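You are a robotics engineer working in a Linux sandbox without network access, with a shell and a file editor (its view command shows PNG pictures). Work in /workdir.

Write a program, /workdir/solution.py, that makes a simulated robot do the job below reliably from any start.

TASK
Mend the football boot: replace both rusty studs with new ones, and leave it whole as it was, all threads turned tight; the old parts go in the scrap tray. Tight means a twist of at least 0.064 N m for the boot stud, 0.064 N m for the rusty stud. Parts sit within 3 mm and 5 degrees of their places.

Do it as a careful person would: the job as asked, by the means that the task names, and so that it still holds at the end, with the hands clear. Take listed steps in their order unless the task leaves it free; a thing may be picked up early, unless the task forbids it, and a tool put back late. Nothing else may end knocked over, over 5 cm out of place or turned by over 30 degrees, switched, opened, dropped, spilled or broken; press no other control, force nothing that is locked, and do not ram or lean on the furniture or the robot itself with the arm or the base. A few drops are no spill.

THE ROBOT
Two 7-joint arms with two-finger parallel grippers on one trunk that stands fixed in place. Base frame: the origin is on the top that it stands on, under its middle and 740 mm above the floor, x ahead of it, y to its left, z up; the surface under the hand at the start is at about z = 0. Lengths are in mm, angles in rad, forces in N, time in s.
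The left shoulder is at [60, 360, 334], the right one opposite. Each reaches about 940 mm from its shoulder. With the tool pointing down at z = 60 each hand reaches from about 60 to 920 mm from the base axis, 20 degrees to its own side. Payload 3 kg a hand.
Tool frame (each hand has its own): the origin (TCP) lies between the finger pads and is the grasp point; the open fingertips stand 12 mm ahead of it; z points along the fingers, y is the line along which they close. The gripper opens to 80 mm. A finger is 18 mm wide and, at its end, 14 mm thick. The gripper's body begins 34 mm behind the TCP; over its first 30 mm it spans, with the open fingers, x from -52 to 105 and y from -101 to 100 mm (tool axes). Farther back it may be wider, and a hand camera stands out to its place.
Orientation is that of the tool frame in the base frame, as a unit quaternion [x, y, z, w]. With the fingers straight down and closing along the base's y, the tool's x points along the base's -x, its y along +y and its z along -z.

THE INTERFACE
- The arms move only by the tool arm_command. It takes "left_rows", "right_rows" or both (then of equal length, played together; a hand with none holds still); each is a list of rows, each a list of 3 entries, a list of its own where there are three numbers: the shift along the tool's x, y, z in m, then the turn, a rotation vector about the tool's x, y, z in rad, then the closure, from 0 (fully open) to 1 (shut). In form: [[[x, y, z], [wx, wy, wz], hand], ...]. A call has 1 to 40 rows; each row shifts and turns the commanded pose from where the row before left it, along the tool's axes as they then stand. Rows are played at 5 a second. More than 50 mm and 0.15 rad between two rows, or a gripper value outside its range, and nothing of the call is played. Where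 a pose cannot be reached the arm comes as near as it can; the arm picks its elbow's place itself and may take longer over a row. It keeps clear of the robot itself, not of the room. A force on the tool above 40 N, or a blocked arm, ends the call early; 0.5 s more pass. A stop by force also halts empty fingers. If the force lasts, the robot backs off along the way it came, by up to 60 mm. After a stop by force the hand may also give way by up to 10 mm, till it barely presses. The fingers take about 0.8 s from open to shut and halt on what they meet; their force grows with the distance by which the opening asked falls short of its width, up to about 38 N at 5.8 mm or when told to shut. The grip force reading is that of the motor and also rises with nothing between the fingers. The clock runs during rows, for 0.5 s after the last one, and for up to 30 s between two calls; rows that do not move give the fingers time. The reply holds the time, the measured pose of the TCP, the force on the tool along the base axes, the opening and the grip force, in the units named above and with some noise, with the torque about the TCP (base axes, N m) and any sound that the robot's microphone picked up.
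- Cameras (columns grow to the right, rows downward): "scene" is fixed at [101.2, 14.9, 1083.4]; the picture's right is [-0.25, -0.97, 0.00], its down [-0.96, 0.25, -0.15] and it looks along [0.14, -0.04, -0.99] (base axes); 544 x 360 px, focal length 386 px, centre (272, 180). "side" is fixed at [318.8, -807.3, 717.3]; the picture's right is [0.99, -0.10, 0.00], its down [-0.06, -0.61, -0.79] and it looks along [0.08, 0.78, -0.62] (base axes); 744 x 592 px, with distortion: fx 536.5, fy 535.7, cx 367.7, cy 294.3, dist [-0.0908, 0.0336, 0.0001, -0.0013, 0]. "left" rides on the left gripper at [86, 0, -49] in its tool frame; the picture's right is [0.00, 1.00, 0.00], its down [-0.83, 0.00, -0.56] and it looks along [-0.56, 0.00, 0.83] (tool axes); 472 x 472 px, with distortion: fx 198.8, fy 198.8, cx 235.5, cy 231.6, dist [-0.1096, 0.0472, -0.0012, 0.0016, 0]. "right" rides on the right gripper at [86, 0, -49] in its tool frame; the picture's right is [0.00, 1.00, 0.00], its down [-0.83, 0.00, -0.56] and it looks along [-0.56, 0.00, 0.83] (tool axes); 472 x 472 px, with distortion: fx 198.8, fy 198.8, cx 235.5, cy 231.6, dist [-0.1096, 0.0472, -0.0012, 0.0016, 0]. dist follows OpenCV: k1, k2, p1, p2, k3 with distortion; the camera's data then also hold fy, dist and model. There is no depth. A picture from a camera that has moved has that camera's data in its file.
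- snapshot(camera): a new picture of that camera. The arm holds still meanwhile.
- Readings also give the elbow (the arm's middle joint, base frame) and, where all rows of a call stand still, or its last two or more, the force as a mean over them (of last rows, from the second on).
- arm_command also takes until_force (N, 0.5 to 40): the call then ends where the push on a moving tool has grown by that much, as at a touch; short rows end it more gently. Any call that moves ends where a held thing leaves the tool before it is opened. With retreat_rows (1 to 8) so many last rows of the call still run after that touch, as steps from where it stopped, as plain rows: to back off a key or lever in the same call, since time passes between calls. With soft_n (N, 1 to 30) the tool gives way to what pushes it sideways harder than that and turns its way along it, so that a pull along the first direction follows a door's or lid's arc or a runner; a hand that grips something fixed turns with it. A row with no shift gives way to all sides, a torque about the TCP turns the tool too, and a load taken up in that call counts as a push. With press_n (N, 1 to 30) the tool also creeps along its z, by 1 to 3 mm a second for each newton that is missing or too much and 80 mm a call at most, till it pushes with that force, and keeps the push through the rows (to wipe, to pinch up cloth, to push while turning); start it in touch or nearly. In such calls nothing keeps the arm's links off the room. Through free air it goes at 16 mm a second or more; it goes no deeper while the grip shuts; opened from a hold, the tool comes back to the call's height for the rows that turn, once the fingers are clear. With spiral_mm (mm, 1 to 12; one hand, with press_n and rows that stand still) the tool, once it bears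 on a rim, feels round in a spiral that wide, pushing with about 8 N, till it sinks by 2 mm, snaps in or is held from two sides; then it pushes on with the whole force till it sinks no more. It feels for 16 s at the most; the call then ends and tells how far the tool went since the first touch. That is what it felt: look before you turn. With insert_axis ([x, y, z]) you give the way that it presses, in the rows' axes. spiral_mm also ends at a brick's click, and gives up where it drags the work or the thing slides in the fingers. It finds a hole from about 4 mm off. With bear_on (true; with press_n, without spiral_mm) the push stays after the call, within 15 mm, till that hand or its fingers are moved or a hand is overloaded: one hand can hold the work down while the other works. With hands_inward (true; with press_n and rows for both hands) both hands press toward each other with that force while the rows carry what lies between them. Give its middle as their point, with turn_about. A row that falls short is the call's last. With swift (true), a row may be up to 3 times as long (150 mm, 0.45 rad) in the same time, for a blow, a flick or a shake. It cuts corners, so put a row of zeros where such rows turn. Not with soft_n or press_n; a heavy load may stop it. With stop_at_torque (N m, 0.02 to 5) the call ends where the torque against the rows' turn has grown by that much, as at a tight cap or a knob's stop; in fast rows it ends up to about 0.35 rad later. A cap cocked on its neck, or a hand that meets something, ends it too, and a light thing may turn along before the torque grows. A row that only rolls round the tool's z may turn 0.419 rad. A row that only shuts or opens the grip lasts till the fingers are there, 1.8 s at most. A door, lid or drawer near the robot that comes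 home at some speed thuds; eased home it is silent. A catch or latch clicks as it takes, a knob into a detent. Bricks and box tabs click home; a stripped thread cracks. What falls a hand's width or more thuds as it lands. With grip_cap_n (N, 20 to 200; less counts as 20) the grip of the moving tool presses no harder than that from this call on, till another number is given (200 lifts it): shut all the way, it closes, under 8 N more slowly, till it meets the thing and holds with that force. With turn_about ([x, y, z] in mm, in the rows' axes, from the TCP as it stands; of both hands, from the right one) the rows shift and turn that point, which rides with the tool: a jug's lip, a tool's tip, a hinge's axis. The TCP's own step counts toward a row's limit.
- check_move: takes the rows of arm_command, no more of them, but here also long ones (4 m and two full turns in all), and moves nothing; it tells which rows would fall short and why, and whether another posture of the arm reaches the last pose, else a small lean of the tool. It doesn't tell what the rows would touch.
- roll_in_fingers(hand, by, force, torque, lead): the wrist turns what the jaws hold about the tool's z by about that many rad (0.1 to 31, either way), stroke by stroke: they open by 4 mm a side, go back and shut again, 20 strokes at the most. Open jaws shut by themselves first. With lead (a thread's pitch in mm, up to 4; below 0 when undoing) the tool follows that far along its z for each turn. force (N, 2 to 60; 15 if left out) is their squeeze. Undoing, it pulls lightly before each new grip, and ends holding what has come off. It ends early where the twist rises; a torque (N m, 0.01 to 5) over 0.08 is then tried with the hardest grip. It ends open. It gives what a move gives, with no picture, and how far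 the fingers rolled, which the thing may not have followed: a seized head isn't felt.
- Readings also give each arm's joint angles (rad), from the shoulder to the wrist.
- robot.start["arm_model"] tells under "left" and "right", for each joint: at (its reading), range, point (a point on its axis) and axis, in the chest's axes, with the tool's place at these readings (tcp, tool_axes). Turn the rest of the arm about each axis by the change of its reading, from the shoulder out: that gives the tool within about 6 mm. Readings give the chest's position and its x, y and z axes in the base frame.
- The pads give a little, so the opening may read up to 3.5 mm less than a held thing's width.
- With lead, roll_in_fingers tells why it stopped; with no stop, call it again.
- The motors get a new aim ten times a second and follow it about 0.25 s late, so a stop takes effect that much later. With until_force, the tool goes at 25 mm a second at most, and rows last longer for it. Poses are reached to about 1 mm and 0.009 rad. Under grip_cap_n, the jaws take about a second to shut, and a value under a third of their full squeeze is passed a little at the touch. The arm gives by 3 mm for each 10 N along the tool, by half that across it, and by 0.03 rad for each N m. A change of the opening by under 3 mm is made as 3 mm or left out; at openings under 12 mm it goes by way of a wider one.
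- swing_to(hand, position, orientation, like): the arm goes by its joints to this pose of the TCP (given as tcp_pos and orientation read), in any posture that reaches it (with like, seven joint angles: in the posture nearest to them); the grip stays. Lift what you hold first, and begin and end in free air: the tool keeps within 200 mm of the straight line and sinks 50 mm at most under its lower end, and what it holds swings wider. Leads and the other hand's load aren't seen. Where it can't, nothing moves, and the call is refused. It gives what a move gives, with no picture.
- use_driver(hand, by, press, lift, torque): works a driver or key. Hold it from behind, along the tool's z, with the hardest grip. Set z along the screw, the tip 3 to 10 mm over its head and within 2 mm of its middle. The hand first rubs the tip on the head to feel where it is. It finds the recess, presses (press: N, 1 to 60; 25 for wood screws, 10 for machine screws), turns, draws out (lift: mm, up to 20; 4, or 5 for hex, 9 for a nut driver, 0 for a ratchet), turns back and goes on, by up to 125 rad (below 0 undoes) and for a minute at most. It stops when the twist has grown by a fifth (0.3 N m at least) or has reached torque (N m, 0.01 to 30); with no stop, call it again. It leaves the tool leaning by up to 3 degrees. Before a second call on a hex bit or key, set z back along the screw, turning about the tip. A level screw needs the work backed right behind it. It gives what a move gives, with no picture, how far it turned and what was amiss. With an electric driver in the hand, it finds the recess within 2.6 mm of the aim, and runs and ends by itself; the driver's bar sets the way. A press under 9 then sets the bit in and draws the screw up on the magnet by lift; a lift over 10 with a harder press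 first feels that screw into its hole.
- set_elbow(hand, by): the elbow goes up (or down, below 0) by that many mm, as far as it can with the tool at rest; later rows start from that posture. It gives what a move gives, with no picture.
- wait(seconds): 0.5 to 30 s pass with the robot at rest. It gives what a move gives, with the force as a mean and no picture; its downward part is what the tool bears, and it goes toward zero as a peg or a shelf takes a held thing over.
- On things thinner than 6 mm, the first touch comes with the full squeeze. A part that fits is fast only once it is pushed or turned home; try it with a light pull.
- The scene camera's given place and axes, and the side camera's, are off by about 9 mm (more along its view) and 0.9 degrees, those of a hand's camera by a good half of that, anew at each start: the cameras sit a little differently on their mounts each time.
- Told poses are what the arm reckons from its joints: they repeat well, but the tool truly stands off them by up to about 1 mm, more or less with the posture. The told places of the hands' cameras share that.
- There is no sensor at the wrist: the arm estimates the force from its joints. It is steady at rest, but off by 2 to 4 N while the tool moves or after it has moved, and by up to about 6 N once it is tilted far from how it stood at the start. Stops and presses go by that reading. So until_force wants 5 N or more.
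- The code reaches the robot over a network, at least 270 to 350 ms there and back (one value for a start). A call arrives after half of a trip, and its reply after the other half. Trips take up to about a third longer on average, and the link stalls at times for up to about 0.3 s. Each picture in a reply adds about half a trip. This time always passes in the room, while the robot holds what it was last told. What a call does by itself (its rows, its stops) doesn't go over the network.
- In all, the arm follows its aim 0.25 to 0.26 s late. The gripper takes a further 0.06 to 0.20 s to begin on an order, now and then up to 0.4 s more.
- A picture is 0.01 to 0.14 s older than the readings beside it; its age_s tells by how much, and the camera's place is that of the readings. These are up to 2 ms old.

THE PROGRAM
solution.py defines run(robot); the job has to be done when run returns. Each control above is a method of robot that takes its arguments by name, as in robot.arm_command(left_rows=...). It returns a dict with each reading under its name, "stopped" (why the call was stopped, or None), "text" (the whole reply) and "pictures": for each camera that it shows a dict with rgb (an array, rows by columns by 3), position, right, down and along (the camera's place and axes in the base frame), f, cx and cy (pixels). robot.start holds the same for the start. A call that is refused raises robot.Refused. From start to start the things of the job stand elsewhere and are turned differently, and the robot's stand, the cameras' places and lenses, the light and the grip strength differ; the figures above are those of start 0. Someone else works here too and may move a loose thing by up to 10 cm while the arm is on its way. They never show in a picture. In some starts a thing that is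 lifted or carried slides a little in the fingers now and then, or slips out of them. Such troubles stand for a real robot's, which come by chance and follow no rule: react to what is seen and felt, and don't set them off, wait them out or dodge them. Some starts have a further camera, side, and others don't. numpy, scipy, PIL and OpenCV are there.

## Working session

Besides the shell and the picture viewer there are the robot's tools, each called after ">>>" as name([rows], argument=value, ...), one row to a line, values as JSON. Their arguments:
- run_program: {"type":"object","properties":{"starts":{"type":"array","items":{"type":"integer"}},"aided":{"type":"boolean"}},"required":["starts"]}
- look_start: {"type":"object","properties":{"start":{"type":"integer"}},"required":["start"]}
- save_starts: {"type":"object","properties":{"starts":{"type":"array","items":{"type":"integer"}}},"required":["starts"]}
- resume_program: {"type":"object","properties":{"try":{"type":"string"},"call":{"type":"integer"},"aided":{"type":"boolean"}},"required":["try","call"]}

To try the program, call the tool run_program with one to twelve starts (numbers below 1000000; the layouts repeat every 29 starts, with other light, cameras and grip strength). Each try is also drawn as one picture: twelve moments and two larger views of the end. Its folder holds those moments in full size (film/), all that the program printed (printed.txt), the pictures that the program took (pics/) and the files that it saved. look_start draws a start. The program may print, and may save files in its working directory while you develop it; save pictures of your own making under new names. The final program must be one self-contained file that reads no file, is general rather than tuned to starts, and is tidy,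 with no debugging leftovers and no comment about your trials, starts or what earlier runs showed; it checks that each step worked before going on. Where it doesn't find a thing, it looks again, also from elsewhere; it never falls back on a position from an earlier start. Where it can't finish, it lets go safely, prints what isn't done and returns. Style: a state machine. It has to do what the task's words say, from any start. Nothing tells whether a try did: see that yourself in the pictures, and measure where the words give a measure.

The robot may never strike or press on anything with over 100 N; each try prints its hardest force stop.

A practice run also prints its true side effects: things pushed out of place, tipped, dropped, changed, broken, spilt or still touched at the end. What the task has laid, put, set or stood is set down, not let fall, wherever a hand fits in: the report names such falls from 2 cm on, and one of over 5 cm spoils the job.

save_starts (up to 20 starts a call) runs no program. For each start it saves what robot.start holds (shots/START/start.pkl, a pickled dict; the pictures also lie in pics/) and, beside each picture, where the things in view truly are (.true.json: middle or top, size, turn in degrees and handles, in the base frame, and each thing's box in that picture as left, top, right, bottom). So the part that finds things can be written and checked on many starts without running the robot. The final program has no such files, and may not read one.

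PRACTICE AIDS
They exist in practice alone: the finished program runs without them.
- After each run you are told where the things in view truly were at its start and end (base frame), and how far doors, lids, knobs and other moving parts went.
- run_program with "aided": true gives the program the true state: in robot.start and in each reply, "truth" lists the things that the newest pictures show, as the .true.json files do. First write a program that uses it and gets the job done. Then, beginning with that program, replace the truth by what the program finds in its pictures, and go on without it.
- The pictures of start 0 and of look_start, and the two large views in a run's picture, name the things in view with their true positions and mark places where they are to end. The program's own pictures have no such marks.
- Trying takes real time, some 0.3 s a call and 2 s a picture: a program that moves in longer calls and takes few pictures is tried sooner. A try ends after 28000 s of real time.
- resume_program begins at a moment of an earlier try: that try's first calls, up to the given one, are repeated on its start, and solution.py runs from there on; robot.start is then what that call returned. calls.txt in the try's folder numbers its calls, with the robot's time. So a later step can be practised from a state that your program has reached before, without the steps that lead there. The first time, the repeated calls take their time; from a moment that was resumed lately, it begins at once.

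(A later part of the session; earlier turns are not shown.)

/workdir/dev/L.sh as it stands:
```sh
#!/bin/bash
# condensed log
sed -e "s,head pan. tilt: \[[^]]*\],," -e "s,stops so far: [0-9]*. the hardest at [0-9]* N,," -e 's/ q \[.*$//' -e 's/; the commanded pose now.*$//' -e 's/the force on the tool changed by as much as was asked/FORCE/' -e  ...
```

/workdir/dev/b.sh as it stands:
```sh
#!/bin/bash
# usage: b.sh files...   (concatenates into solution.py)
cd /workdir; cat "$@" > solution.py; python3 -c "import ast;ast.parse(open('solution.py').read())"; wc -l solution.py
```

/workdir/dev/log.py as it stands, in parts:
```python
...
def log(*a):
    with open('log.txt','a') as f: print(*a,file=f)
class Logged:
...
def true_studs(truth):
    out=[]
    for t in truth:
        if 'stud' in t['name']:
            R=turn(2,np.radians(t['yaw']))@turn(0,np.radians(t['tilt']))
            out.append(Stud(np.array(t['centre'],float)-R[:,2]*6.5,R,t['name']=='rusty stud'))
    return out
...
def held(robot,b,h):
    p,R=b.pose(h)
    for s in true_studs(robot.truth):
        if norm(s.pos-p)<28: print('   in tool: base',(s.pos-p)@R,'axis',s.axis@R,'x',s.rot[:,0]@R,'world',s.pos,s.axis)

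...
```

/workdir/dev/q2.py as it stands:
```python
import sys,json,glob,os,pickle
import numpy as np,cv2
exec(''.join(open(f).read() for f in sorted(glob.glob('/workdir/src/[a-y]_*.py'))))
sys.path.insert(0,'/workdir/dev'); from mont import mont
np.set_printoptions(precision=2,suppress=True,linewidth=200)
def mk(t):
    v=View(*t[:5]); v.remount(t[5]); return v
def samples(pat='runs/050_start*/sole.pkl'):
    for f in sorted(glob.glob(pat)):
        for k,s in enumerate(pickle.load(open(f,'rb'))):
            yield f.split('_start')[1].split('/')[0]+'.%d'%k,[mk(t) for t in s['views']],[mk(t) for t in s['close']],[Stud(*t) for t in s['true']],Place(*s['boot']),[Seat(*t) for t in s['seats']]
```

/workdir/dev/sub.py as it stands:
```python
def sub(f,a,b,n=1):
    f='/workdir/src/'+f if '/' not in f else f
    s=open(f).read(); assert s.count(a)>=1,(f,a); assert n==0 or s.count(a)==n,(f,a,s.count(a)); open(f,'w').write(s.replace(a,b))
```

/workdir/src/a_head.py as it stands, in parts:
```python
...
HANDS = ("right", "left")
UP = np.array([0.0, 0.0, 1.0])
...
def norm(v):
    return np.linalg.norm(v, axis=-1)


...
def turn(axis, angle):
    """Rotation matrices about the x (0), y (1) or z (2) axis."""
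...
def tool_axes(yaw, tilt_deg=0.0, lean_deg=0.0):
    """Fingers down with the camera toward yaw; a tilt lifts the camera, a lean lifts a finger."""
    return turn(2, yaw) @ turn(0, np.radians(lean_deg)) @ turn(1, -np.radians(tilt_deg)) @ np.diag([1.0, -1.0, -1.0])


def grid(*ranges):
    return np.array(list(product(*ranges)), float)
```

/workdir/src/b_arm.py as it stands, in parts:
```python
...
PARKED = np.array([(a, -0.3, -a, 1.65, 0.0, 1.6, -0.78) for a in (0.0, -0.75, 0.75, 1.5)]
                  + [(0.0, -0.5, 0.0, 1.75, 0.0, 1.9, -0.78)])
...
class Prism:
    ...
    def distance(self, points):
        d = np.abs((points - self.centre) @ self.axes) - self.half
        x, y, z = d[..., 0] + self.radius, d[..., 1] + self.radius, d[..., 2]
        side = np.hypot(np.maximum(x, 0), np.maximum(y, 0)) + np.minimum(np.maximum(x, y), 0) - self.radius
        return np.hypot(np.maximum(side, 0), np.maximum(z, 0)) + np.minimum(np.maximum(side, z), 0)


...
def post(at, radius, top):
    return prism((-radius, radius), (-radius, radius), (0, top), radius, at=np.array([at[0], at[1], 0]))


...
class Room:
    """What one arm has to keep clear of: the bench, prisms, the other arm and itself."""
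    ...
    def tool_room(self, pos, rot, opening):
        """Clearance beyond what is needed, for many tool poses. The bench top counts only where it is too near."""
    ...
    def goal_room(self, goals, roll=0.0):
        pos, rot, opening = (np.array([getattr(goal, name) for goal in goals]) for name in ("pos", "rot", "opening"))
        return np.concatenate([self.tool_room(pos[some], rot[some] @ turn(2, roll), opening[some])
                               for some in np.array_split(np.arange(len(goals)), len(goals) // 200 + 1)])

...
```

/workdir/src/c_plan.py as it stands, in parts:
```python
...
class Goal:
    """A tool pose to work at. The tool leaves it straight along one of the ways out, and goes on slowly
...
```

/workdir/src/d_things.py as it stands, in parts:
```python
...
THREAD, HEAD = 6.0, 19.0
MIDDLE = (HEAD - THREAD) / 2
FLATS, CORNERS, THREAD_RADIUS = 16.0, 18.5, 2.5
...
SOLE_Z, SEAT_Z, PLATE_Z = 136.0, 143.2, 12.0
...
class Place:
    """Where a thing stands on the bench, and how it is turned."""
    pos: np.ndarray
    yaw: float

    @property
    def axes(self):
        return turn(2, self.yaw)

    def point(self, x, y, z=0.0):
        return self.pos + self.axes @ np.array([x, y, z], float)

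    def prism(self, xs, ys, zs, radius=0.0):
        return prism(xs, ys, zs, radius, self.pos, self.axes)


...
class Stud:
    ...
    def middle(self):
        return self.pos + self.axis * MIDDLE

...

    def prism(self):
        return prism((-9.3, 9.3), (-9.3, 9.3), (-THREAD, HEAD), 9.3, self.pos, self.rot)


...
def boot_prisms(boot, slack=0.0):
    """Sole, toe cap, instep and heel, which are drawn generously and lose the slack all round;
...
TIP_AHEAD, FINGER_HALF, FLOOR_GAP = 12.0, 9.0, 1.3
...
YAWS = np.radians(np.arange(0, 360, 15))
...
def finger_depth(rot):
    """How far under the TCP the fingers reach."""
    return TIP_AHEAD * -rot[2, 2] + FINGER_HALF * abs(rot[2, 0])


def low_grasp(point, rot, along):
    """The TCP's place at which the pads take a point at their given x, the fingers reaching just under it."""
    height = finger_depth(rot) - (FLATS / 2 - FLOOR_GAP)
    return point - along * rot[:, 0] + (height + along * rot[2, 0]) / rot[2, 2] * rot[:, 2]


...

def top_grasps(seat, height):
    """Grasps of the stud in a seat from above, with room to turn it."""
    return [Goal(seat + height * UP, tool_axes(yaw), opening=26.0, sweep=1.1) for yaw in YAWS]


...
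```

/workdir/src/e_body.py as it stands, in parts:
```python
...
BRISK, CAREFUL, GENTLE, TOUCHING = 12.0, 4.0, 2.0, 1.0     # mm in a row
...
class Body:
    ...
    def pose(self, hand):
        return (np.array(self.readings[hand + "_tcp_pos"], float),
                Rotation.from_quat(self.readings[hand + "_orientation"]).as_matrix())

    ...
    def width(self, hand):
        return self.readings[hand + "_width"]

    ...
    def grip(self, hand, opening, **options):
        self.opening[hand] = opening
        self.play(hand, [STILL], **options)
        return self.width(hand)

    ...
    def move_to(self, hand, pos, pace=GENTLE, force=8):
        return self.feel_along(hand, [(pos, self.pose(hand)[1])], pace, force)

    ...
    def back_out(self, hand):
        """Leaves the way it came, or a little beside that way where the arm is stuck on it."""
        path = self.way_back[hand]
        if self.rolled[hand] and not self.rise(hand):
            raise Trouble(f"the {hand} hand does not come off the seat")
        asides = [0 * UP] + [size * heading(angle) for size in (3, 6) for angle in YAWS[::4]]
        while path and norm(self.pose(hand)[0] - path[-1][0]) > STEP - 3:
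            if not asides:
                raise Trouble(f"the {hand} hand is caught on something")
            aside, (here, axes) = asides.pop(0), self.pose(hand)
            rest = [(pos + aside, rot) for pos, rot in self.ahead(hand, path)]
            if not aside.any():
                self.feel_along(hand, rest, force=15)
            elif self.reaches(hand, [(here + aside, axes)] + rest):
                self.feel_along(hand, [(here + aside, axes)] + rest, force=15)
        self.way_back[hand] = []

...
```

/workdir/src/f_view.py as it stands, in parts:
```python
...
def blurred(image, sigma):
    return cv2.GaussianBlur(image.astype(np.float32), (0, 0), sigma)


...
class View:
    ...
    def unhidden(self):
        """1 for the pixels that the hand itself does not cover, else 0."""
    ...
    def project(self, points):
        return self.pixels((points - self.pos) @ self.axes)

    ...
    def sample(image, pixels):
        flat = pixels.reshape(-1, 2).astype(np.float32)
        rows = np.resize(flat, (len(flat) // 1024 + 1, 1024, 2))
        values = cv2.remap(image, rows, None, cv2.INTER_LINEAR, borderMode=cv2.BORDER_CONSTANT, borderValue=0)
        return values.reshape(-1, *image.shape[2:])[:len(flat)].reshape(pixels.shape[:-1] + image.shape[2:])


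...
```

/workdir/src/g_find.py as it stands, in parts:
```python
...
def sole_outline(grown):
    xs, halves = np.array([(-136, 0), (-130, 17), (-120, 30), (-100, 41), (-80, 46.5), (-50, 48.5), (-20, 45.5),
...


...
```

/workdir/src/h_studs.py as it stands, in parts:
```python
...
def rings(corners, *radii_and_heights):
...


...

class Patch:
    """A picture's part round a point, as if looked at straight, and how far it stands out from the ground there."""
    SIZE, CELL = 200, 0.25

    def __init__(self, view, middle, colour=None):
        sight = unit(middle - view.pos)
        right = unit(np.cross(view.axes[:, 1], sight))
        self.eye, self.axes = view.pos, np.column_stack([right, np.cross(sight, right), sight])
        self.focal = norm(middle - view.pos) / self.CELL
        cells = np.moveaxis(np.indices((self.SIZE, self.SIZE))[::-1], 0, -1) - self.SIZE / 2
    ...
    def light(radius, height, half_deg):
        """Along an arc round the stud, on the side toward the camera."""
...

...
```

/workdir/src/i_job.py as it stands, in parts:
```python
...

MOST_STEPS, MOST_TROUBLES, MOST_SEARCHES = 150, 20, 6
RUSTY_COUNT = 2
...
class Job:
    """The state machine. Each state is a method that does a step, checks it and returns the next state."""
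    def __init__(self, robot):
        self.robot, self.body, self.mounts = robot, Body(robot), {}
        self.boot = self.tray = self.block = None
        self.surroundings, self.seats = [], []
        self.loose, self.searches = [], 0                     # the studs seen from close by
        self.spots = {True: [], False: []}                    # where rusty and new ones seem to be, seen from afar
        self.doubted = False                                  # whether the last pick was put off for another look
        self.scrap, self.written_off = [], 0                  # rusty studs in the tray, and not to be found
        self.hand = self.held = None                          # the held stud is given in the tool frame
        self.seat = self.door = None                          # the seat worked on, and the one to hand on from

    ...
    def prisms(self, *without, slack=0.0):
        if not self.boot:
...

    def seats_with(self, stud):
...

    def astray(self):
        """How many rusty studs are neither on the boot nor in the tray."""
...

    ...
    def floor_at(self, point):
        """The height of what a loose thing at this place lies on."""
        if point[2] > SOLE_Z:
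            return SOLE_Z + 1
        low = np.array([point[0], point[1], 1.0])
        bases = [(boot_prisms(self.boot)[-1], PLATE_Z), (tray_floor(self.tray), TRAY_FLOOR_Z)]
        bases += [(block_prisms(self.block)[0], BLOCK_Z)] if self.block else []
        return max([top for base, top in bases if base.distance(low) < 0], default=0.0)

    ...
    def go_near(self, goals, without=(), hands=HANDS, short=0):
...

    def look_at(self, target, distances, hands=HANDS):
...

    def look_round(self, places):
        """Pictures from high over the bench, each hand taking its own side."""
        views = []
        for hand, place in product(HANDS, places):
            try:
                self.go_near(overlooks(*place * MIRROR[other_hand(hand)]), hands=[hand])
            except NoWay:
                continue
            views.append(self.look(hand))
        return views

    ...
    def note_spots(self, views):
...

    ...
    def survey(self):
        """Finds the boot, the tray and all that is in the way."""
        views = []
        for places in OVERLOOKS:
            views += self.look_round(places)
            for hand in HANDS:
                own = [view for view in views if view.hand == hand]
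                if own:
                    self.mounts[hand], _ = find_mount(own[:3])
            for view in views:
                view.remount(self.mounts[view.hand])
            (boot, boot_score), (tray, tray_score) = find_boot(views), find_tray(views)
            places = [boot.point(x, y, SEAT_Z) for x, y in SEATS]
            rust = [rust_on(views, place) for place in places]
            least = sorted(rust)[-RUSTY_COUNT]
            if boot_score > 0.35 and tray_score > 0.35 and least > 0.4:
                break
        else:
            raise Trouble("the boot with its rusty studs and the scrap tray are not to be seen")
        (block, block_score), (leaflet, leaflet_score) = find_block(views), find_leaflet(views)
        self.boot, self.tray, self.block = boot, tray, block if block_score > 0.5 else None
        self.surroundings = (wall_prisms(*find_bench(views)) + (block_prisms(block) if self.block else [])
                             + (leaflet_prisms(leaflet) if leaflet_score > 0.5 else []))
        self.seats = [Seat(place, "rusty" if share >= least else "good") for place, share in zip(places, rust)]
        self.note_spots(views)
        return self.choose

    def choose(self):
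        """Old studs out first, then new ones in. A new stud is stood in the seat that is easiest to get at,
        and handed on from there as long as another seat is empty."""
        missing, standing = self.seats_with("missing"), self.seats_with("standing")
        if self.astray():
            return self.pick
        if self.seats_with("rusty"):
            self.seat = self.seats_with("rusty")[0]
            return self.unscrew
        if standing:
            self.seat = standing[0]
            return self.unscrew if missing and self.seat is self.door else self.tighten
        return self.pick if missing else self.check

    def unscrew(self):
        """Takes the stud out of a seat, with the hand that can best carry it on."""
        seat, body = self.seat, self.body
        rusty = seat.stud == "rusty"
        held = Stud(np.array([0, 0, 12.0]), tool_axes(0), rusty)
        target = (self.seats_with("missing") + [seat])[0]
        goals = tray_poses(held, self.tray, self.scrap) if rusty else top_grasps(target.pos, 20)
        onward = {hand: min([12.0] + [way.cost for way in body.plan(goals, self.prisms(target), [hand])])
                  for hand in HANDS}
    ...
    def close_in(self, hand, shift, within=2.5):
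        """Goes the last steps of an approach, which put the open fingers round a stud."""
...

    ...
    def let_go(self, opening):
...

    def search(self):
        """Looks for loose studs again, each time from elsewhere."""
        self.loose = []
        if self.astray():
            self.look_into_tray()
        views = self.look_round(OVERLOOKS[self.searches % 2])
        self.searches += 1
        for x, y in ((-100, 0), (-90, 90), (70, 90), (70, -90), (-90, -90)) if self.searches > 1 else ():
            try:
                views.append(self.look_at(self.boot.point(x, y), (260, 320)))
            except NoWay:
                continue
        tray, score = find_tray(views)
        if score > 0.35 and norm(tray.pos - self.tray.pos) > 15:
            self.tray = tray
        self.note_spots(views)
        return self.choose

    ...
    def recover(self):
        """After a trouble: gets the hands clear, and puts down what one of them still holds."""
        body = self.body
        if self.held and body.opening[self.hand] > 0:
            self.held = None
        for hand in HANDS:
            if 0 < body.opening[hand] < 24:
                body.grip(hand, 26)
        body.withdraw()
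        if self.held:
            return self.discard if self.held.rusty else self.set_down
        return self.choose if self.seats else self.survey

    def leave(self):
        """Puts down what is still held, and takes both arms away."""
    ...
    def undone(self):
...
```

```bash
cd /workdir; cp -r src src_bak6; cat > tmp/e.py <<'EOF'
exec(open('/workdir/dev/sub.py').read())
sub('i_job.py','''        if point[2] > SOLE_Z:
            return SOLE_Z + 1
''','')
sub('h_studs.py','''class Patch:
''','''def hole_shows(views, seat):
    """Whether the pictures show a seat's dark hole within its pale rim."""
    middles = seat + grid((-2, 0, 2), (-2, 0, 2), (0,))[:, None]
    total, weight = 0.0, 0.1
    for view in views:
        rim, hole = (view.project(middles + rings(8, (radius, 0))) for radius in (7.5, 1))
        seen = view.sample(view.unhidden(), rim).min()
        total += seen * (view.sample(view.light, rim).min(1) - view.sample(view.light, hole).mean(1)).max()
        weight += seen
    return total / weight > 0.5


def marks_on_sole(view, boot, seats):
    """For each pixel, how far it stands out from the sole or its strap, and whether it should show either bare."""
    def outline(points):
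        return view.project(points).astype(np.int32)

    def level(places):
        return np.array([boot.point(x, y, SOLE_Z) for x, y in places])

    grounds = cv2.fillPoly(np.zeros(view.light.shape, np.uint8), [outline(level(sole_outline(-5)))], 1)
    parts = [(level(grid((24, 55), (-50, 50))), 0), (level(grid((32, 47), (-36, 36))), 2)] + [
        (seat.pos + rings(12, (14, SOLE_Z - SEAT_Z), (13, seat.height / 2), (7, seat.height)), 0) for seat in seats]
    for points, ground in parts:
        cv2.fillConvexPoly(grounds, cv2.convexHull(outline(points)), ground)
    grounds[view.unhidden() == 0] = 0
    colour, odd = cv2.medianBlur(view.colour.astype(np.float32), 3), np.zeros(grounds.shape, np.float32)
    for ground in (grounds == 1, grounds == 2) * 3:
        plain = ground * (1.001 - odd)
        apart = colour - blurred(colour * plain[..., None], 20) / (blurred(plain, 20)[..., None] + 1e-6)
        apart = np.maximum(norm(apart[..., :2]) / 0.08, np.abs(apart[..., 2]) / 0.22)
        odd[ground] = np.clip(apart - 0.5, 0, 1)[ground]
    return np.dstack([odd, (grounds > 0).astype(np.float32)])


def stray_on_sole(views, boot, seats):
    """The rough middle of a loose stud on the sole; None if there is none."""
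    xs, ys = np.arange(-145, 146), np.arange(-55, 56)
    points = (boot.pos + grid(xs, ys, (SOLE_Z + FLATS / 2,)) @ boot.axes.T).reshape(len(xs), len(ys), 3)
    marks = np.zeros((len(xs), len(ys), 2))
    for view in views:
        trust = np.clip(150 / norm(points - view.pos), 0, 1)[..., None] ** 2
        marks += trust * view.sample(marks_on_sole(view, boot, seats), view.project(points))
    scores = blurred(marks[..., 0], 7) / (blurred(marks[..., 1], 7) + 0.4)
    return points.reshape(-1, 3)[scores.argmax()] if scores.max() > 0.27 else None


class Patch:
''')
sub('d_things.py','''    def prism(self):
        return post(self.pos, CORNERS / 2, SEAT_Z + {"missing": 0, "standing": THREAD + HEAD}.get(self.stud, HEAD + 1))
''','''    @property
    def height(self):
        return {"missing": 0, "standing": THREAD + HEAD}.get(self.stud, HEAD + 1)

    def prism(self):
        return post(self.pos, CORNERS / 2, SEAT_Z + self.height)
''')
sub('d_things.py','''def top_grasps(seat, height):''','''def clearing_grasps(middle, room):
    """Wide grasps of a stray stud on the sole that shut on no other stud."""
    goals = []
    for yaw, tilt, along, opening in product(YAWS, (0, -15, 15, 30), (0, -3, 3, -6, 6), (46.0, 36.0)):
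        rot = tool_axes(yaw, tilt)
        pos = low_grasp(middle + 3 * UP, rot, along)
        goals.append(Goal(pos, rot, abs(tilt) / 20 + abs(along) / 3 + (46 - opening) / 8, opening))
    shut = room.tool_room(np.array([goal.pos for goal in goals]), np.array([goal.rot for goal in goals]), 12.0)
    return [goal for goal, gap in zip(goals, shut) if gap > 0]


def top_grasps(seat, height):''')
sub('i_job.py','''MOST_STEPS, MOST_TROUBLES, MOST_SEARCHES = 150, 20, 6''','''MOST_STEPS, MOST_TROUBLES, MOST_SEARCHES, MOST_CLEARINGS = 180, 20, 6, 5''')
sub('i_job.py','''        self.scrap, self.written_off''','''        self.stray, self.clearings = None, 0                  # where a loose stud lies on the sole
        self.scrap, self.written_off''')
sub('i_job.py','''    def look_round(self, places):''','''    def look_at_boot(self, places, distances):
        """Pictures of those places in the boot's frame that a camera can get to see."""
        views = []
        for place in places:
            try:
                views.append(self.look_at(self.boot.point(*place), distances))
            except NoWay:
                continue
        return views

    def look_round(self, places):''')
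sub('i_job.py','''        for x, y in ((-100, 0), (-90, 90), (70, 90), (70, -90), (-90, -90)) if self.searches > 1 else ():
            try:
                views.append(self.look_at(self.boot.point(x, y), (260, 320)))
            except NoWay:
                continue
''','''        if self.searches > 1:
            views += self.look_at_boot(((-100, 0), (-90, 90), (70, 90), (70, -90), (-90, -90)), (260, 320))
''')
sub('i_job.py','''        self.note_spots(views)
        return self.choose

    def inspect(''','''        self.note_spots(views)
        return self.look_over_sole

    def look_over_sole(self):
        """Sees whether a stud that should stand in a seat is gone, and whether one has come to lie on the sole."""
        views = self.look_at_boot([(x, 0, SOLE_Z) for x in (-75, 0, 90)], (150, 200, 260))
        for seat in self.seats_with("standing"):
            if hole_shows(views, seat.pos):
                seat.stud = "missing"
        self.stray = stray_on_sole(views, self.boot, self.seats)
        return self.choose if self.stray is None or self.clearings >= MOST_CLEARINGS else self.clear_sole

    def clear_sole(self):
        """Takes the stray stud off the sole. That slopes, so the fingers feel their way down to it."""
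        body = self.body
        self.clearings += 1
        hand, _ = self.go_near(clearing_grasps(self.stray, Room(HANDS[0], self.prisms(), PARKED[0])), short=2)
        self.close_in(hand, np.zeros(3), 5)
        body.move_to(hand, body.pose(hand)[0] - 12 * UP, TOUCHING, 6)
        body.grip(hand, 0)
        self.hand, self.held = hand, Stud(np.array([-MIDDLE, 0, 4]), turn(1, np.pi / 2), self.astray() > 0)
        body.back_out(hand)
        return self.discard if self.held.rusty else self.set_down

    def inspect(''')
sub('i_job.py','''        return self.choose if self.seats else self.survey''','''        return self.look_over_sole if self.seats else self.survey''')
sub('e_body.py','''            if not asides:
''','''            if not asides:
                self.grip(hand, max(self.opening[hand], 26.0))
''')
EOF
python3 tmp/e.py; cat > tmp/s5.py <<'EOF'
exec(open('/workdir/dev/q2.py').read())
import time
for n,(name,views,close,T,boot,seats) in enumerate(samples()):
    t0=time.time(); s=stray_on_sole(views,boot,seats)
    P=boot_prisms(boot)+[x.prism() for x in seats]
    g=clearing_grasps(s,Room('right',P,PARKED[0])) if s is not None else []
    ok=[x for x,r in zip(g,Room('right',P,PARKED[0]).goal_room(g)) if r>0] if g else []
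    print(name,None if s is None else (s-T[0].middle).round(),len(g),len(ok),'%.1f'%min([x.cost for x in ok],default=9),[hole_shows(views,x.pos)==(x.stud=='missing') for x in seats].count(False),'%.1fs'%(time.time()-t0))
EOF
OMP_NUM_THREADS=1 python3 tmp/s5.py | paste - - ; awk 'length>120' src/*.py; cat dev/log.py | head -70
```

```text
102.0 [ 1.  1. -4.] 398 222 0.0 0 1.1s	102.1 None 0 0 9.0 0 0.8s
102.2 [3. 5. 1.] 718 130 0.0 0 1.0s	102.3 [2. 5. 3.] 396 383 0.0 0 1.0s
102.4 [2. 3. 1.] 564 170 0.0 0 1.0s	111.0 [ 2. -3. -2.] 952 618 0.0 0 1.0s
111.1 [1. 0. 1.] 812 159 0.0 0 1.0s	111.2 [ 3. -2.  1.] 444 419 0.0 0 1.0s
111.3 [-0. -6.  1.] 954 570 0.0 0 1.1s	111.4 [3. 5. 3.] 772 408 0.0 0 1.0s
117.0 [1. 3. 0.] 492 479 0.0 0 0.9s	117.1 [-3.  9.  5.] 960 747 0.0 0 1.0s
120.0 [ 1.  0. -4.] 960 855 0.0 0 1.0s	120.1 [ 1.  3. -3.] 960 960 0.0 0 1.0s
120.2 [-1. -5. -1.] 262 262 0.0 0 0.9s	120.3 [3. 6. 1.] 746 503 0.0 0 1.0s
120.4 [ 1. -0. -1.] 960 960 0.0 0 1.0s	121.0 [ 0.  0. -1.] 960 918 0.0 0 1.0s
121.1 [ 0. -3. -3.] 960 960 0.0 0 1.0s	121.2 [6. 0. 1.] 952 607 0.0 0 1.0s
121.3 [4. 2. 2.] 264 224 0.0 0 0.9s	121.4 [1. 4. 1.] 248 136 0.8 0 0.9s
123.0 [ 1.  1. -4.] 552 265 0.0 0 0.9s	123.1 [ 2.  0. -4.] 920 565 0.0 0 1.0s
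123.2 [2. 5. 1.] 948 352 0.0 0 1.0s	123.3 [4. 7. 4.] 960 746 0.0 0 1.0s
123.4 [ 0. -0.  1.] 336 256 0.0 0 0.9s	125.0 [ 1.  2. -4.] 960 612 0.0 0 1.0s
125.1 [ 3.  2. -1.] 960 959 0.0 0 1.0s	128.0 [ 2. -2. -4.] 334 206 0.0 0 0.9s
128.1 [ 4.  0. -1.] 108 102 0.0 0 0.9s	128.2 [4. 7. 3.] 248 248 0.8 0 0.9s
128.3 [ 3. -1.  1.] 960 960 0.0 0 1.0s	128.4 [3. 0. 4.] 960 788 0.0 0 1.0s
132.0 [ 2. -1.  1.] 488 143 0.0 0 1.0s	95.0 [-2. -2.  1.] 902 544 0.0 0 1.0s
95.1 [ 1. -0.  1.] 216 76 0.0 0 0.9s	

# ======== dev logging
import pickle, time
np.set_printoptions(precision=2, suppress=True, linewidth=200)
def log(*a):
    with open('log.txt','a') as f: print(*a,file=f)
class Logged:
    def __init__(s, robot):
        s.r=robot; s.start=robot.start; s.Refused=robot.Refused; s.n=0; s.last=robot.start; s.truth=robot.start.get('truth'); s.quiet=True
    def __getattr__(s, name):
        def f(**k):
            s.n+=1
            try: r=getattr(s.r,name)(**k)
            except s.Refused as e:
                log(f'[{s.n}] {name} REFUSED',str(e)[:200]); raise
            if name=='snapshot':
                s.truth=r.get('truth')
                pickle.dump({**{a:b for a,b in s.last.items() if a!='arm_model'},**r},open(f's{s.n:03d}.pkl','wb'))
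                log(f'[{s.n}] snap',k['camera']); return r
            if name=='check_move':
                if 'every row' not in r['text']: log(f'[{s.n}] check',r['text'][:200])
                return r
            s.last=r
            h=k.get('hand') or ('left' if 'left_rows' in k else 'right')
            extra=[l for l in r['text'].split('\n') if l.strip() and not l.startswith(('left_','chest','right_','left j','right j','time'))]
            opt={a:b for a,b in k.items() if a not in('hand','left_rows','right_rows','position','orientation','like')}
            n=len(k.get(h+'_rows',[])) or ''
            dq='dq %.2f'%np.abs(np.array(k['like'])-r[h+'_joint angles']).max() if 'like' in k else ''
            log(f'[{s.n}] t{r["time"]:.0f} {name[:5]} {h[0]} {n} {opt or ""} ->',r[h+'_tcp_pos'],'w',r[h+'_width'],'F',r[h+'_force'],dq,*extra,*(['q',np.array(r[h+'_joint angles'])] if dq else []))
            return r
        return f
def true_studs(truth):
    out=[]
    for t in truth:
        if 'stud' in t['name']:
            R=turn(2,np.radians(t['yaw']))@turn(0,np.radians(t['tilt']))
            out.append(Stud(np.array(t['centre'],float)-R[:,2]*6.5,R,t['name']=='rusty stud'))
    return out
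def show(robot,near,rad=40):
    print('   truth',[(t['name'][:5],t['centre'],t['yaw'],t['tilt'],t['foot_top_z']) for t in robot.truth if 'stud' in t['name'] and norm(np.array(t['centre'])-near)<rad])
def held(robot,b,h):
    p,R=b.pose(h)
    for s in true_studs(robot.truth):
        if norm(s.pos-p)<28: print('   in tool: base',(s.pos-p)@R,'axis',s.axis@R,'x',s.rot[:,0]@R,'world',s.pos,s.axis)

import io,base64
class _P(pickle.Pickler):
    def persistent_id(s,o): return o.__name__ if isinstance(o,type) and o.__name__ in ('Place','Stud','Seat','Prism') else None
class _U(pickle.Unpickler):
    def persistent_load(s,n): return globals()[n]
def dump_job(job,state):
    f=io.BytesIO(); _P(f).dump(({k:v for k,v in job.__dict__.items() if k not in('robot','body') and not callable(v)},{k:getattr(job.body,k) for k in('opening','way_back','rolled')},state)); return f.getvalue()
def load_job(job,data):
    a,b,state=_U(io.BytesIO(data)).load(); job.__dict__.update(a); job.body.__dict__.update(b); return getattr(job,state)
RESUME=None; STATES=90
```

```bash
cd /workdir; cat > tmp/e.py <<'EOF'
exec(open('/workdir/dev/sub.py').read())
sub('d_things.py','''def clearing_grasps(middle, room):
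    """Wide grasps of a stray stud on the sole that shut on no other stud."""
    goals = []
    for yaw, tilt, along, opening in product(YAWS, (0, -15, 15, 30), (0, -3, 3, -6, 6), (46.0, 36.0)):
        rot = tool_axes(yaw, tilt)
        pos = low_grasp(middle + 3 * UP, rot, along)
        goals.append(Goal(pos, rot, abs(tilt) / 20 + abs(along) / 3 + (46 - opening) / 8, opening))
    shut = room.tool_room(np.array([goal.pos for goal in goals]), np.array([goal.rot for goal in goals]), 12.0)
    return [goal for goal, gap in zip(goals, shut) if gap > 0]
''','''def clearing_grasps(middle, seats):
    """Wide grasps of a stray stud on the sole that have no seat between the fingers."""
    goals, between = [], grid((-FINGER_HALF, 0, FINGER_HALF), np.arange(-24, 25, 4), (0, TIP_AHEAD))
    for yaw, tilt, along, opening in product(YAWS, (0, -15, 15, 30), (0, -3, 3, -6, 6), (46.0, 36.0)):
        rot = tool_axes(yaw, tilt)
        pos = low_grasp(middle + 3 * UP, rot, along)
        if all(seat.prism().distance(pos + between @ rot.T).min() > 1 for seat in seats):
            goals.append(Goal(pos, rot, abs(tilt) / 20 + abs(along) / 3 + (46 - opening) / 8, opening))
    return goals
''')
sub('i_job.py','clearing_grasps(self.stray, Room(HANDS[0], self.prisms(), PARKED[0]))','clearing_grasps(self.stray, self.seats)')
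EOF
python3 tmp/e.py; sed -i "s/clearing_grasps(s,Room('right',P,PARKED\[0\]))/clearing_grasps(s,seats)/" tmp/s5.py; OMP_NUM_THREADS=1 python3 tmp/s5.py | awk '{print $1,$(NF-4),$(NF-3),$(NF-2),$NF}' | paste - - - -
cat > dev/stage2.py <<'EOF'

# ======== staging: studs laid on the sole, then the job's own recovery
import traceback
def run(robot):
    robot=Logged(robot); job=Job(robot); body=job.body; state=job.survey
    rnd=np.random.default_rng(int(abs(robot.start['right_tcp_pos'][0])*10)+7)
    def lay():
        hand=job.hand
        for _ in range(12):
            x,y=rnd.uniform(-115,120),rnd.uniform(-30,30)
            spot=job.boot.point(x,y,SOLE_Z+3)
            if min(norm((spot-s.pos)[:2]) for s in job.seats)<21: continue
            goals=[]
            for yaw,tilt in product(YAWS,(-12,0,15,30)):
                rot=tool_axes(yaw,tilt); lowest=max(-(job.held.points()@rot[2]).min(),finger_depth(rot))
                goals.append(Goal(spot+(lowest+rnd.uniform(0,5))*UP,rot,rnd.uniform(0,2),24.0))
            try: _,goal=job.go_near(goals,hands=[hand],short=0)
            except NoWay: continue
            job.let_go(24); return True
    left={True:2,False:3}; troubles=0; trace=[]
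    for n in range(120):
        if state is None or troubles>10: break
        name=state.__name__
        try:
            if name in('discard','insert','set_down') and left[job.held.rusty]:
                left[job.held.rusty]-=1
                if lay(): job.clearings=0; state=job.recover; trace.append('LAID'); continue
            log('##',name,'call',robot.n)
            if name not in('choose','recover'): trace.append(name[:5])
            state=state()
            if name=='look_over_sole':
                T=[s for s in true_studs(robot.truth) if s.middle[2]>130 and all(norm((s.middle-t.pos)[:2])>5 for t in job.seats)]
                log('  stray',job.stray,'true',[(s.middle,s.axis) for s in T])
                if job.stray is None: trace.append('(none%s)'%('!' if T else ''))
            if name=='clear_sole': trace.append('w%.0f'%body.width(job.hand))
        except (Trouble,robot.Refused) as e:
            log('TROUBLE',e); trace.append('<%d %s>'%(robot.n,e)); state=job.recover; troubles+=1
        except Exception:
            traceback.print_exc(); break
    print(' '.join(trace))
    job.leave(); print(job.undone())
EOF
dev/b.sh src/[a-y]_*.py dev/log.py dev/stage2.py
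```

```text
102.0 344 253 0.0 1.0s	102.1 0 0 9.0 0.8s	102.2 658 137 0.0 1.1s	102.3 452 428 0.0 1.0s
102.4 530 177 0.0 1.0s	111.0 960 621 0.0 1.1s	111.1 796 163 0.0 1.1s	111.2 496 473 0.0 1.0s
111.3 960 570 0.0 1.2s	111.4 704 426 0.0 1.1s	117.0 494 475 0.0 1.0s	117.1 960 747 0.0 1.1s
120.0 960 855 0.0 1.1s	120.1 960 960 0.0 1.2s	120.2 308 304 0.0 1.0s	120.3 694 528 0.0 1.1s
120.4 960 960 0.0 1.1s	121.0 960 918 0.0 1.1s	121.1 960 960 0.0 1.1s	121.2 960 609 0.0 1.2s
121.3 312 257 0.0 1.0s	121.4 278 151 0.0 0.9s	123.0 536 289 0.0 1.0s	123.1 932 573 0.0 1.1s
123.2 958 353 0.0 1.1s	123.3 960 746 0.0 1.1s	123.4 380 284 0.0 1.0s	125.0 960 612 0.0 1.1s
125.1 960 959 0.0 1.1s	128.0 400 248 0.0 1.0s	128.1 98 94 1.0 0.9s	128.2 254 252 0.8 0.9s
128.3 960 960 0.0 1.1s	128.4 960 788 0.0 1.1s	132.0 304 166 0.0 1.0s	95.0 918 558 0.0 1.1s
95.1 250 84 0.0 1.0s			
1919 solution.py
```

>>> run_program(starts=[102,111,117,120,121,123], aided=true)

```text
start 102: the program ran to its end; ended at 1888 s after 505 calls; force stops 1, the hardest at 40 N; side effects: none; picture: runs/051_start102/film.png
truly, at the start (base frame, mm): boot stud middle [266.0, 208.0, 150.0], turned -90.0 degrees; boot stud middle [370.0, -264.0, 8.0], turned 34.0 degrees; boot stud middle [276.0, 82.0, 150.0], turned -90.0 degrees; boot stud middle [215.0, 82.0, 150.0], turned -90.0 degrees; boot stud middle [177.0, -94.0, 8.0], turned -152.0 degrees; boot stud middle [216.0, 26.0, 150.0], turned -90.0 degrees; rusty stud middle [226.0, 208.0, 150.0], turned -90.0 degrees; rusty stud middle [276.0, 26.0, 150.0], turned -90.0 degrees; scrap top [327.0, 338.0, 4.0], turned -95.0 degrees; leaflet middle [554.0, 46.0, 133.0], turned -81.0 degrees; scrap tray middle [327.0, 338.0, 14.0], turned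 -95.0 degrees
truly, at the end (base frame, mm): boot stud middle [266.0, 208.0, 150.0], turned -90.0 degrees; boot stud middle [276.0, 26.0, 150.0], turned 152.0 degrees; boot stud middle [276.0, 82.0, 150.0], turned -90.0 degrees; boot stud middle [215.0, 82.0, 150.0], turned -90.0 degrees; boot stud middle [226.0, 208.0, 150.0], turned 164.0 degrees; boot stud middle [216.0, 26.0, 150.0], turned -90.0 degrees; rusty stud middle [318.0, 317.0, 12.0], turned -153.0 degrees; rusty stud middle [328.0, 361.0, 12.0], turned 180.0 degrees; scrap top [327.0, 339.0, 4.0], turned -95.0 degrees
surve unscr LAID look_ clear w17 LAID look_ clear w17 disca unscr disca pick LAID look_ clear w24 LAID look_ (none) pick pick LAID look_ clear w18 set_d pick inser unscr inser tight pick searc look_ (none) pick set_d pick inser tight check
[]

start 111: the program ran to its end; ended at 2017 s after 747 calls; force stops 0; side effects: none; picture: runs/051_start111/film.png
truly, at the start (base frame, mm): boot stud middle [266.0, 58.0, 150.0], turned -90.0 degrees; boot stud middle [372.0, -137.0, 8.0], turned 151.0 degrees; boot stud middle [276.0, -68.0, 150.0], turned -90.0 degrees; boot stud middle [215.0, -68.0, 150.0], turned -90.0 degrees; boot stud middle [318.0, -240.0, 8.0], turned 24.0 degrees; boot stud middle [216.0, -124.0, 150.0], turned -90.0 degrees; rusty stud middle [226.0, 58.0, 150.0], turned -90.0 degrees; rusty stud middle [276.0, -124.0, 150.0], turned -90.0 degrees; scrap top [419.0, 170.0, 4.0], turned -93.0 degrees; leaflet middle [674.0, -121.0, 133.0], turned -105.0 degrees
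truly, at the end (base frame, mm): boot stud middle [266.0, 58.0, 150.0], turned -90.0 degrees; boot stud middle [226.0, 58.0, 150.0], turned -121.0 degrees; boot stud middle [276.0, -68.0, 150.0], turned -90.0 degrees; boot stud middle [215.0, -68.0, 150.0], turned -90.0 degrees; boot stud middle [253.0, -38.0, 143.0], turned -42.0 degrees; boot stud middle [216.0, -124.0, 150.0], turned -90.0 degrees; rusty stud middle [420.0, 138.0, 17.0], turned 150.0 degrees; rusty stud middle [418.0, 193.0, 12.0], turned 0.0 degrees; scrap top [420.0, 171.0, 4.0], turned -93.0 degrees
surve unscr LAID look_ (none) pick LAID look_ clear w15 disca unscr disca pick LAID look_ clear w18 LAID look_ clear w24 LAID look_ (none!) pick set_d pick inser unscr inser tight pick searc look_ (none!) pick searc look_ (none!) pick searc look_ (none!) pick searc look_ (none!) pick searc look_ (none!) pick searc look_ (none!) pick give_
['a seat of the boot has no stud']

start 117: the program ran to its end; ended at 1740 s after 432 calls; force stops 0; side effects: none; picture: runs/051_start117/film.png
truly, at the start (base frame, mm): boot stud middle [216.0, 158.0, 150.0], turned -90.0 degrees; boot stud middle [152.0, -180.0, 8.0], turned 86.0 degrees; boot stud middle [226.0, 32.0, 150.0], turned -90.0 degrees; boot stud middle [165.0, 32.0, 150.0], turned -90.0 degrees; boot stud middle [117.0, -65.0, 8.0], turned -156.0 degrees; boot stud middle [166.0, -24.0, 150.0], turned -90.0 degrees; rusty stud middle [176.0, 158.0, 150.0], turned -90.0 degrees; rusty stud middle [226.0, -24.0, 150.0], turned -90.0 degrees; scrap top [265.0, 351.0, 4.0], turned -85.0 degrees; leaflet middle [492.0, -68.0, 133.0], turned -86.0 degrees; scrap tray middle [265.0, 351.0, 14.0], turned -85.0 degrees
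truly, at the end (base frame, mm): boot stud middle [216.0, 158.0, 150.0], turned -90.0 degrees; boot stud middle [176.0, 158.0, 150.0], turned -107.0 degrees; boot stud middle [226.0, 32.0, 150.0], turned -90.0 degrees; boot stud middle [165.0, 32.0, 150.0], turned -90.0 degrees; boot stud middle [226.0, -24.0, 150.0], turned -150.0 degrees; boot stud middle [166.0, -24.0, 150.0], turned -90.0 degrees; rusty stud middle [271.0, 319.0, 17.0], turned -180.0 degrees; rusty stud middle [271.0, 346.0, 12.0], turned 145.0 degrees; scrap top [266.0, 353.0, 4.0], turned -85.0 degrees
surve unscr LAID look_ clear w15 LAID look_ clear w24 disca unscr disca pick LAID look_ clear w21 LAID look_ clear w18 LAID look_ clear w18 set_d pick inser unscr inser tight pick set_d pick inser tight check
[]

start 120: the program ran to its end; ended at 3134 s after 1128 calls; force stops 1, the hardest at 42 N; side effects: none; picture: runs/051_start120/film.png
truly, at the start (base frame, mm): boot stud middle [266.0, 208.0, 150.0], turned -90.0 degrees; boot stud middle [356.0, -88.0, 8.0], turned 96.0 degrees; boot stud middle [276.0, 82.0, 150.0], turned -90.0 degrees; boot stud middle [215.0, 82.0, 150.0], turned -90.0 degrees; boot stud middle [236.0, -204.0, 8.0], turned 48.0 degrees; boot stud middle [216.0, 26.0, 150.0], turned -90.0 degrees; rusty stud middle [226.0, 208.0, 150.0], turned -90.0 degrees; rusty stud middle [276.0, 26.0, 150.0], turned -90.0 degrees; scrap top [428.0, 312.0, 4.0], turned -100.0 degrees; scrap tray middle [428.0, 312.0, 14.0], turned -100.0 degrees; leaflet middle [565.0, -23.0, 133.0], turned -100.0 degrees
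truly, at the end (base frame, mm): boot stud middle [266.0, 208.0, 150.0], turned -90.0 degrees; boot stud middle [828.0, -711.0, 13.0], turned -87.0 degrees; boot stud middle [276.0, 82.0, 150.0], turned -90.0 degrees; boot stud middle [215.0, 82.0, 150.0], turned -90.0 degrees; boot stud middle [226.0, 208.0, 150.0], turned 90.0 degrees; boot stud middle [216.0, 26.0, 150.0], turned -90.0 degrees; rusty stud middle [423.0, 282.0, 17.0], turned 150.0 degrees; rusty stud middle [433.0, 336.0, 12.0], turned -166.0 degrees; scrap top [429.0, 313.0, 4.0], turned -100.0 degrees; scrap tray middle [429.0, 313.0, 14.0], turned -100.0 degrees
surve unscr LAID look_ clear w18 LAID look_ clear w18 disca unscr disca pick LAID look_ clear <188 the right hand has lost its stud> look_ (none) pick LAID look_ clear w17 LAID look_ clear w18 set_d <319 the right hand has lost its stud> look_ (none) pick searc look_ (none) pick set_d pick pick inser unscr inser tight pick searc look_ (none) pick searc look_ (none) pick searc look_ (none) pick pick searc look_ (none) pick searc look_ (none) pick searc look_ (none) pick <1076 the right hand has lost its stud> look_ (none) pick give_
['a seat of the boot has no stud']

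start 121: the program ran to its end; ended at 2701 s after 869 calls; force stops 0; side effects: fb stud4 on the floor; picture: runs/051_start121/film.png
truly, at the start (base frame, mm): boot stud middle [266.0, 108.0, 150.0], turned -90.0 degrees; boot stud middle [125.0, -35.0, 8.0], turned -9.0 degrees; boot stud middle [276.0, -18.0, 150.0], turned -90.0 degrees; boot stud middle [215.0, -18.0, 150.0], turned -90.0 degrees; boot stud middle [138.0, -112.0, 8.0], turned 34.0 degrees; boot stud middle [216.0, -74.0, 150.0], turned -90.0 degrees; rusty stud middle [226.0, 108.0, 150.0], turned -90.0 degrees; rusty stud middle [276.0, -74.0, 150.0], turned -90.0 degrees; scrap top [248.0, 274.0, 4.0], turned -76.0 degrees; leaflet middle [568.0, 136.0, 133.0], turned -104.0 degrees
truly, at the end (base frame, mm): boot stud middle [266.0, 108.0, 150.0], turned -90.0 degrees; boot stud middle [226.0, 108.0, 150.0], turned -106.0 degrees; boot stud middle [276.0, -18.0, 150.0], turned -90.0 degrees; boot stud middle [215.0, -18.0, 150.0], turned -90.0 degrees; boot stud middle [411.0, -929.0, -732.0], turned 16.0 degrees; boot stud middle [216.0, -74.0, 150.0], turned -90.0 degrees; rusty stud middle [257.0, 244.0, 17.0], turned -180.0 degrees; rusty stud middle [245.0, 300.0, 12.0], turned -46.0 degrees; scrap top [248.0, 276.0, 4.0], turned -76.0 degrees
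surve unscr LAID look_ clear w24 LAID look_ clear w24 disca unscr disca pick pick LAID look_ (none!) pick LAID look_ clear w19 LAID look_ clear w24 set_d pick set_d pick inser unscr inser tight pick searc look_ (none) pick searc look_ (none) pick searc look_ (none) pick searc look_ (none) pick searc look_ (none) pick searc look_ (none) pick give_
['a seat of the boot has no stud']

start 123: the program ran to its end; ended at 2418 s after 826 calls; force stops 0; side effects: fb rusty4 on the floor; fb rusty4 was dropped, not set down; picture: runs/051_start123/film.png
truly, at the start (base frame, mm): boot stud middle [266.0, 108.0, 150.0], turned -90.0 degrees; boot stud middle [333.0, 22.0, 8.0], turned 52.0 degrees; boot stud middle [276.0, -18.0, 150.0], turned -90.0 degrees; boot stud middle [215.0, -18.0, 150.0], turned -90.0 degrees; boot stud middle [232.0, -265.0, 8.0], turned -29.0 degrees; boot stud middle [216.0, -74.0, 150.0], turned -90.0 degrees; rusty stud middle [226.0, 108.0, 150.0], turned -90.0 degrees; rusty stud middle [276.0, -74.0, 150.0], turned -90.0 degrees; scrap top [229.0, 250.0, 4.0], turned -49.0 degrees; leaflet middle [658.0, 56.0, 133.0], turned -96.0 degrees
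truly, at the end (base frame, mm): boot stud middle [266.0, 108.0, 150.0], turned -90.0 degrees; boot stud middle [226.0, 108.0, 150.0], turned 13.0 degrees; boot stud middle [276.0, -18.0, 150.0], turned -90.0 degrees; boot stud middle [215.0, -18.0, 150.0], turned -90.0 degrees; boot stud middle [276.0, -74.0, 150.0], turned 106.0 degrees; boot stud middle [216.0, -74.0, 150.0], turned -90.0 degrees; rusty stud middle [213.0, 273.0, 17.0], turned -150.0 degrees; rusty stud middle [-28.0, -463.0, -732.0], turned -106.0 degrees; scrap top [229.0, 251.0, 4.0], turned -49.0 degrees
surve unscr LAID look_ clear w23 <72 the right hand has lost its stud> look_ (none) pick searc look_ (none) pick searc look_ (none) pick searc look_ (none) pick searc look_ (none) pick searc look_ (none) pick searc look_ (none) pick give_ unscr disca pick pick LAID look_ (none) pick LAID look_ clear w15 LAID look_ clear w24 set_d pick pick inser unscr inser tight pick set_d pick inser tight check
['a rusty stud is not in the scrap tray']
```

```bash
cd /workdir; cat dev/S.sh; echo; dev/S.sh runs/051_start123 55 74 200; echo ------; dev/S.sh runs/051_start120 305 321 200; echo -----; grep -n "stray" runs/051_start121/log.txt runs/051_start111/log.txt | cut -c1-220 | head -16
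```

```text
#!/bin/bash
# S.sh dir from to [width]: log lines between two call numbers
/workdir/dev/L.sh $1/log.txt 400 | awk -v a=$2 -v b=$3 '/^\[[0-9]+\]/{n=substr($1,2)+0} n>=a&&n<=b' | sed -e "s/'insert_axis': \[[^]]*\]//; s/the [a-z]* tool went since the first touch://; s/stopped in row/stop/; s/arm_c //; s/'force': 15, //" | cut -c1-${4:-170}

[55] t278 l 7 u15 -> [271.3, -42.8, 224.4] w 30.0 F [1.1, 2.0, -3.5] 
[56] t280 swing l   -> [296.6, 90.0, 224.7] w 30.0 F [0.9, -0.2, -4.0] dq 0.04
[58] t283 l 8 u10 -> [296.9, 89.6, 200.5] w 30.0 F [1.8, 1.3, -2.1] 
[59] snap left
  stray [236.76  84.12 144.  ] true [(array([235.,  82., 143.]), array([0.99, 0.16, 0.  ]))]
## clear_sole call 59
[60] t287 l 8 u15 -> [296.6, 90.6, 224.2] w 30.0 F [0.8, 1.5, -3.2] 
[61] t290 swing l   -> [527.6, 359.8, 638.4] w 30.0 F [-0.4, 1.2, -0.5] dq 0.01
[62] t292 r 1  -> [527.9, -360.4, 638.1] w 46.1 F [2.3, 0.5, 2.7] 
[63] t294 swing r   -> [494.6, -61.1, 421.9] w 46.1 F [1.1, 2.2, 3.0] dq 0.03
[64] t296 swing r   -> [236.7, 84.0, 212.2] w 46.1 F [1.2, 2.1, 1.0] dq 0.15
[66] t300 r 11 u10 -> [236.7, 84.5, 176.2] w 46.1 F [2.3, 1.1, 1.1] 
[67] t303 r 15 u8 -> [237.7, 84.2, 153.0] w 46.1 F [1.1, 2.2, 1.8] 
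[68] t306 r 13 u6 -> [237.4, 83.9, 147.5] w 46.1 F [1.6, 2.3, 1.9]  stop 8: FORCE
[69] t307 r 7 u6 -> [237.5, 83.9, 147.5] w 46.1 F [1.6, 2.8, 1.7]  stop 3: FORCE
[70] t309 r 1  -> [237.1, 83.8, 147.5] w 23.2 F [1.6, 2.0, 1.7] 
[71] t314 r 22 u15 -> [236.9, 84.1, 212.4] w 23.2 F [0.5, -0.4, -3.2] 
[72] t317 swing r   -> [252.3, -45.7, 215.9] w 0.0 F [1.7, 0.8, -0.6] dq 0.06 heard: thud stopped: the held thing left the tool; the commanded pose is now the measured one
TROUBLE the right hand has lost its stud
## recover call 72
[73] t318 r 1  -> [252.3, -45.4, 215.9] w 26.0 F [1.7, 0.8, -0.6]  heard: thud
## look_over_sole call 73
[74] t320 r 1  -> [252.2, -45.5, 216.8] w 30.0 F [1.4, 1.2, -0.9] 
------
[305] t1036 r 7 u15 -> [269.8, 233.4, 225.4] w 29.7 F [-1.1, 0.8, 0.4]  
[306] t1038 r 1  -> [269.7, 233.4, 225.1] w 45.8 F [-1.1, 1.0, 0.4]  
[307] t1041 swing r   -> [230.5, 115.9, 213.1] w 45.8 F [-1.9, -0.3, 0.9] dq 0.08 
[309] t1045 r 12 u10 -> [229.7, 115.5, 175.4] w 45.8 F [-1.2, -0.4, 2.1]  
[310] t1048 r 15 u8 -> [230.3, 116.4, 152.8] w 45.8 F [-0.1, -0.3, 1.1]  
[311] t1051 r 13 u6 -> [230.3, 116.3, 147.6] w 45.8 F [-1.7, -0.6, 2.5]   stop 10: FORCE
[312] t1053 r 7 u6 -> [230.4, 116.3, 147.6] w 45.8 F [-0.4, -0.7, 2.4]   stop 4: FORCE
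[313] t1054 r 1  -> [230.4, 116.3, 147.6] w 18.5 F [-0.5, -0.6, 1.8]  
[314] t1059 r 22 u15 -> [229.7, 116.1, 212.1] w 18.5 F [-1.6, -0.2, 0.3]  
## set_down call 314
[315] t1065 swing r   -> [302.1, 246.2, 476.5] w 18.5 F [-2.4, -1.9, -0.5] dq 0.01 
[316] t1067 swing r   -> [637.0, -25.7, 382.6] w 18.5 F [-1.2, -1.6, -0.1] dq 0.04 
[317] t1070 swing r   -> [709.1, -444.2, 324.7] w 15.4 F [-2.2, -1.4, 0.6] dq 0.03 
[318] swing_to REFUSED it found no way there; nothing moved
[319] t1072 swing r   -> [617.0, -434.6, 205.3] w 0.0 F [-0.5, 0.1, 1.2] dq 0.39 heard: thud  stopped: the held thing left the tool; the commanded pose is now the measured one
TROUBLE the right hand has lost its stud
## recover call 319
[320] t1074 r 1  -> [616.3, -435.9, 205.3] w 26.0 F [-1.3, -0.3, 0.9]  
## look_over_sole call 320
[321] t1077 swing r   -> [674.8, -316.8, 423.1] w 26.0 F [-1.9, -2.4, 0.4] dq 0.15 
-----
runs/051_start121/log.txt:58:  stray [221.16   2.58 144.  ] true [(array([222.,   5., 143.]), array([ 0.92, -0.28, -0.28]))]
runs/051_start121/log.txt:88:  stray [274.43  58.31 144.  ] true [(array([274.,  58., 143.]), array([-0.85,  0.45, -0.28]))]
runs/051_start121/log.txt:206:  stray None true [(array([528., 362., 632.]), array([-0.81, -0.59, -0.09]))]
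runs/051_start121/log.txt:251:  stray [232.97  57.09 144.  ] true [(array([226.,  57., 143.]), array([-0.96, -0.28,  0.  ]))]
runs/051_start121/log.txt:287:  stray [243.94  10.08 144.  ] true [(array([243.,   7., 143.]), array([-0.96, -0.03, -0.28]))]
runs/051_start121/log.txt:427:  stray None true []
runs/051_start121/log.txt:497:  stray None true []
runs/051_start121/log.txt:584:  stray None true []
runs/051_start121/log.txt:665:  stray None true []
runs/051_start121/log.txt:746:  stray None true []
runs/051_start121/log.txt:830:  stray None true []
runs/051_start111/log.txt:51:  stray None true []
runs/051_start111/log.txt:98:  stray [221.92 -25.58 144.  ] true [(array([222., -25., 144.]), array([ 0.07, -1.  ,  0.02]))]
runs/051_start111/log.txt:188:  stray [245.86   7.08 144.  ] true [(array([242.,   8., 143.]), array([-0.77, -0.64,  0.  ]))]
runs/051_start111/log.txt:218:  stray [242.02 -47.94 144.  ] true [(array([239., -46., 143.]), array([-0.3 , -0.91, -0.28]))]
runs/051_start111/log.txt:243:  stray None true [(array([253., -38., 143.]), array([-0.64, -0.71, -0.29]))]
```

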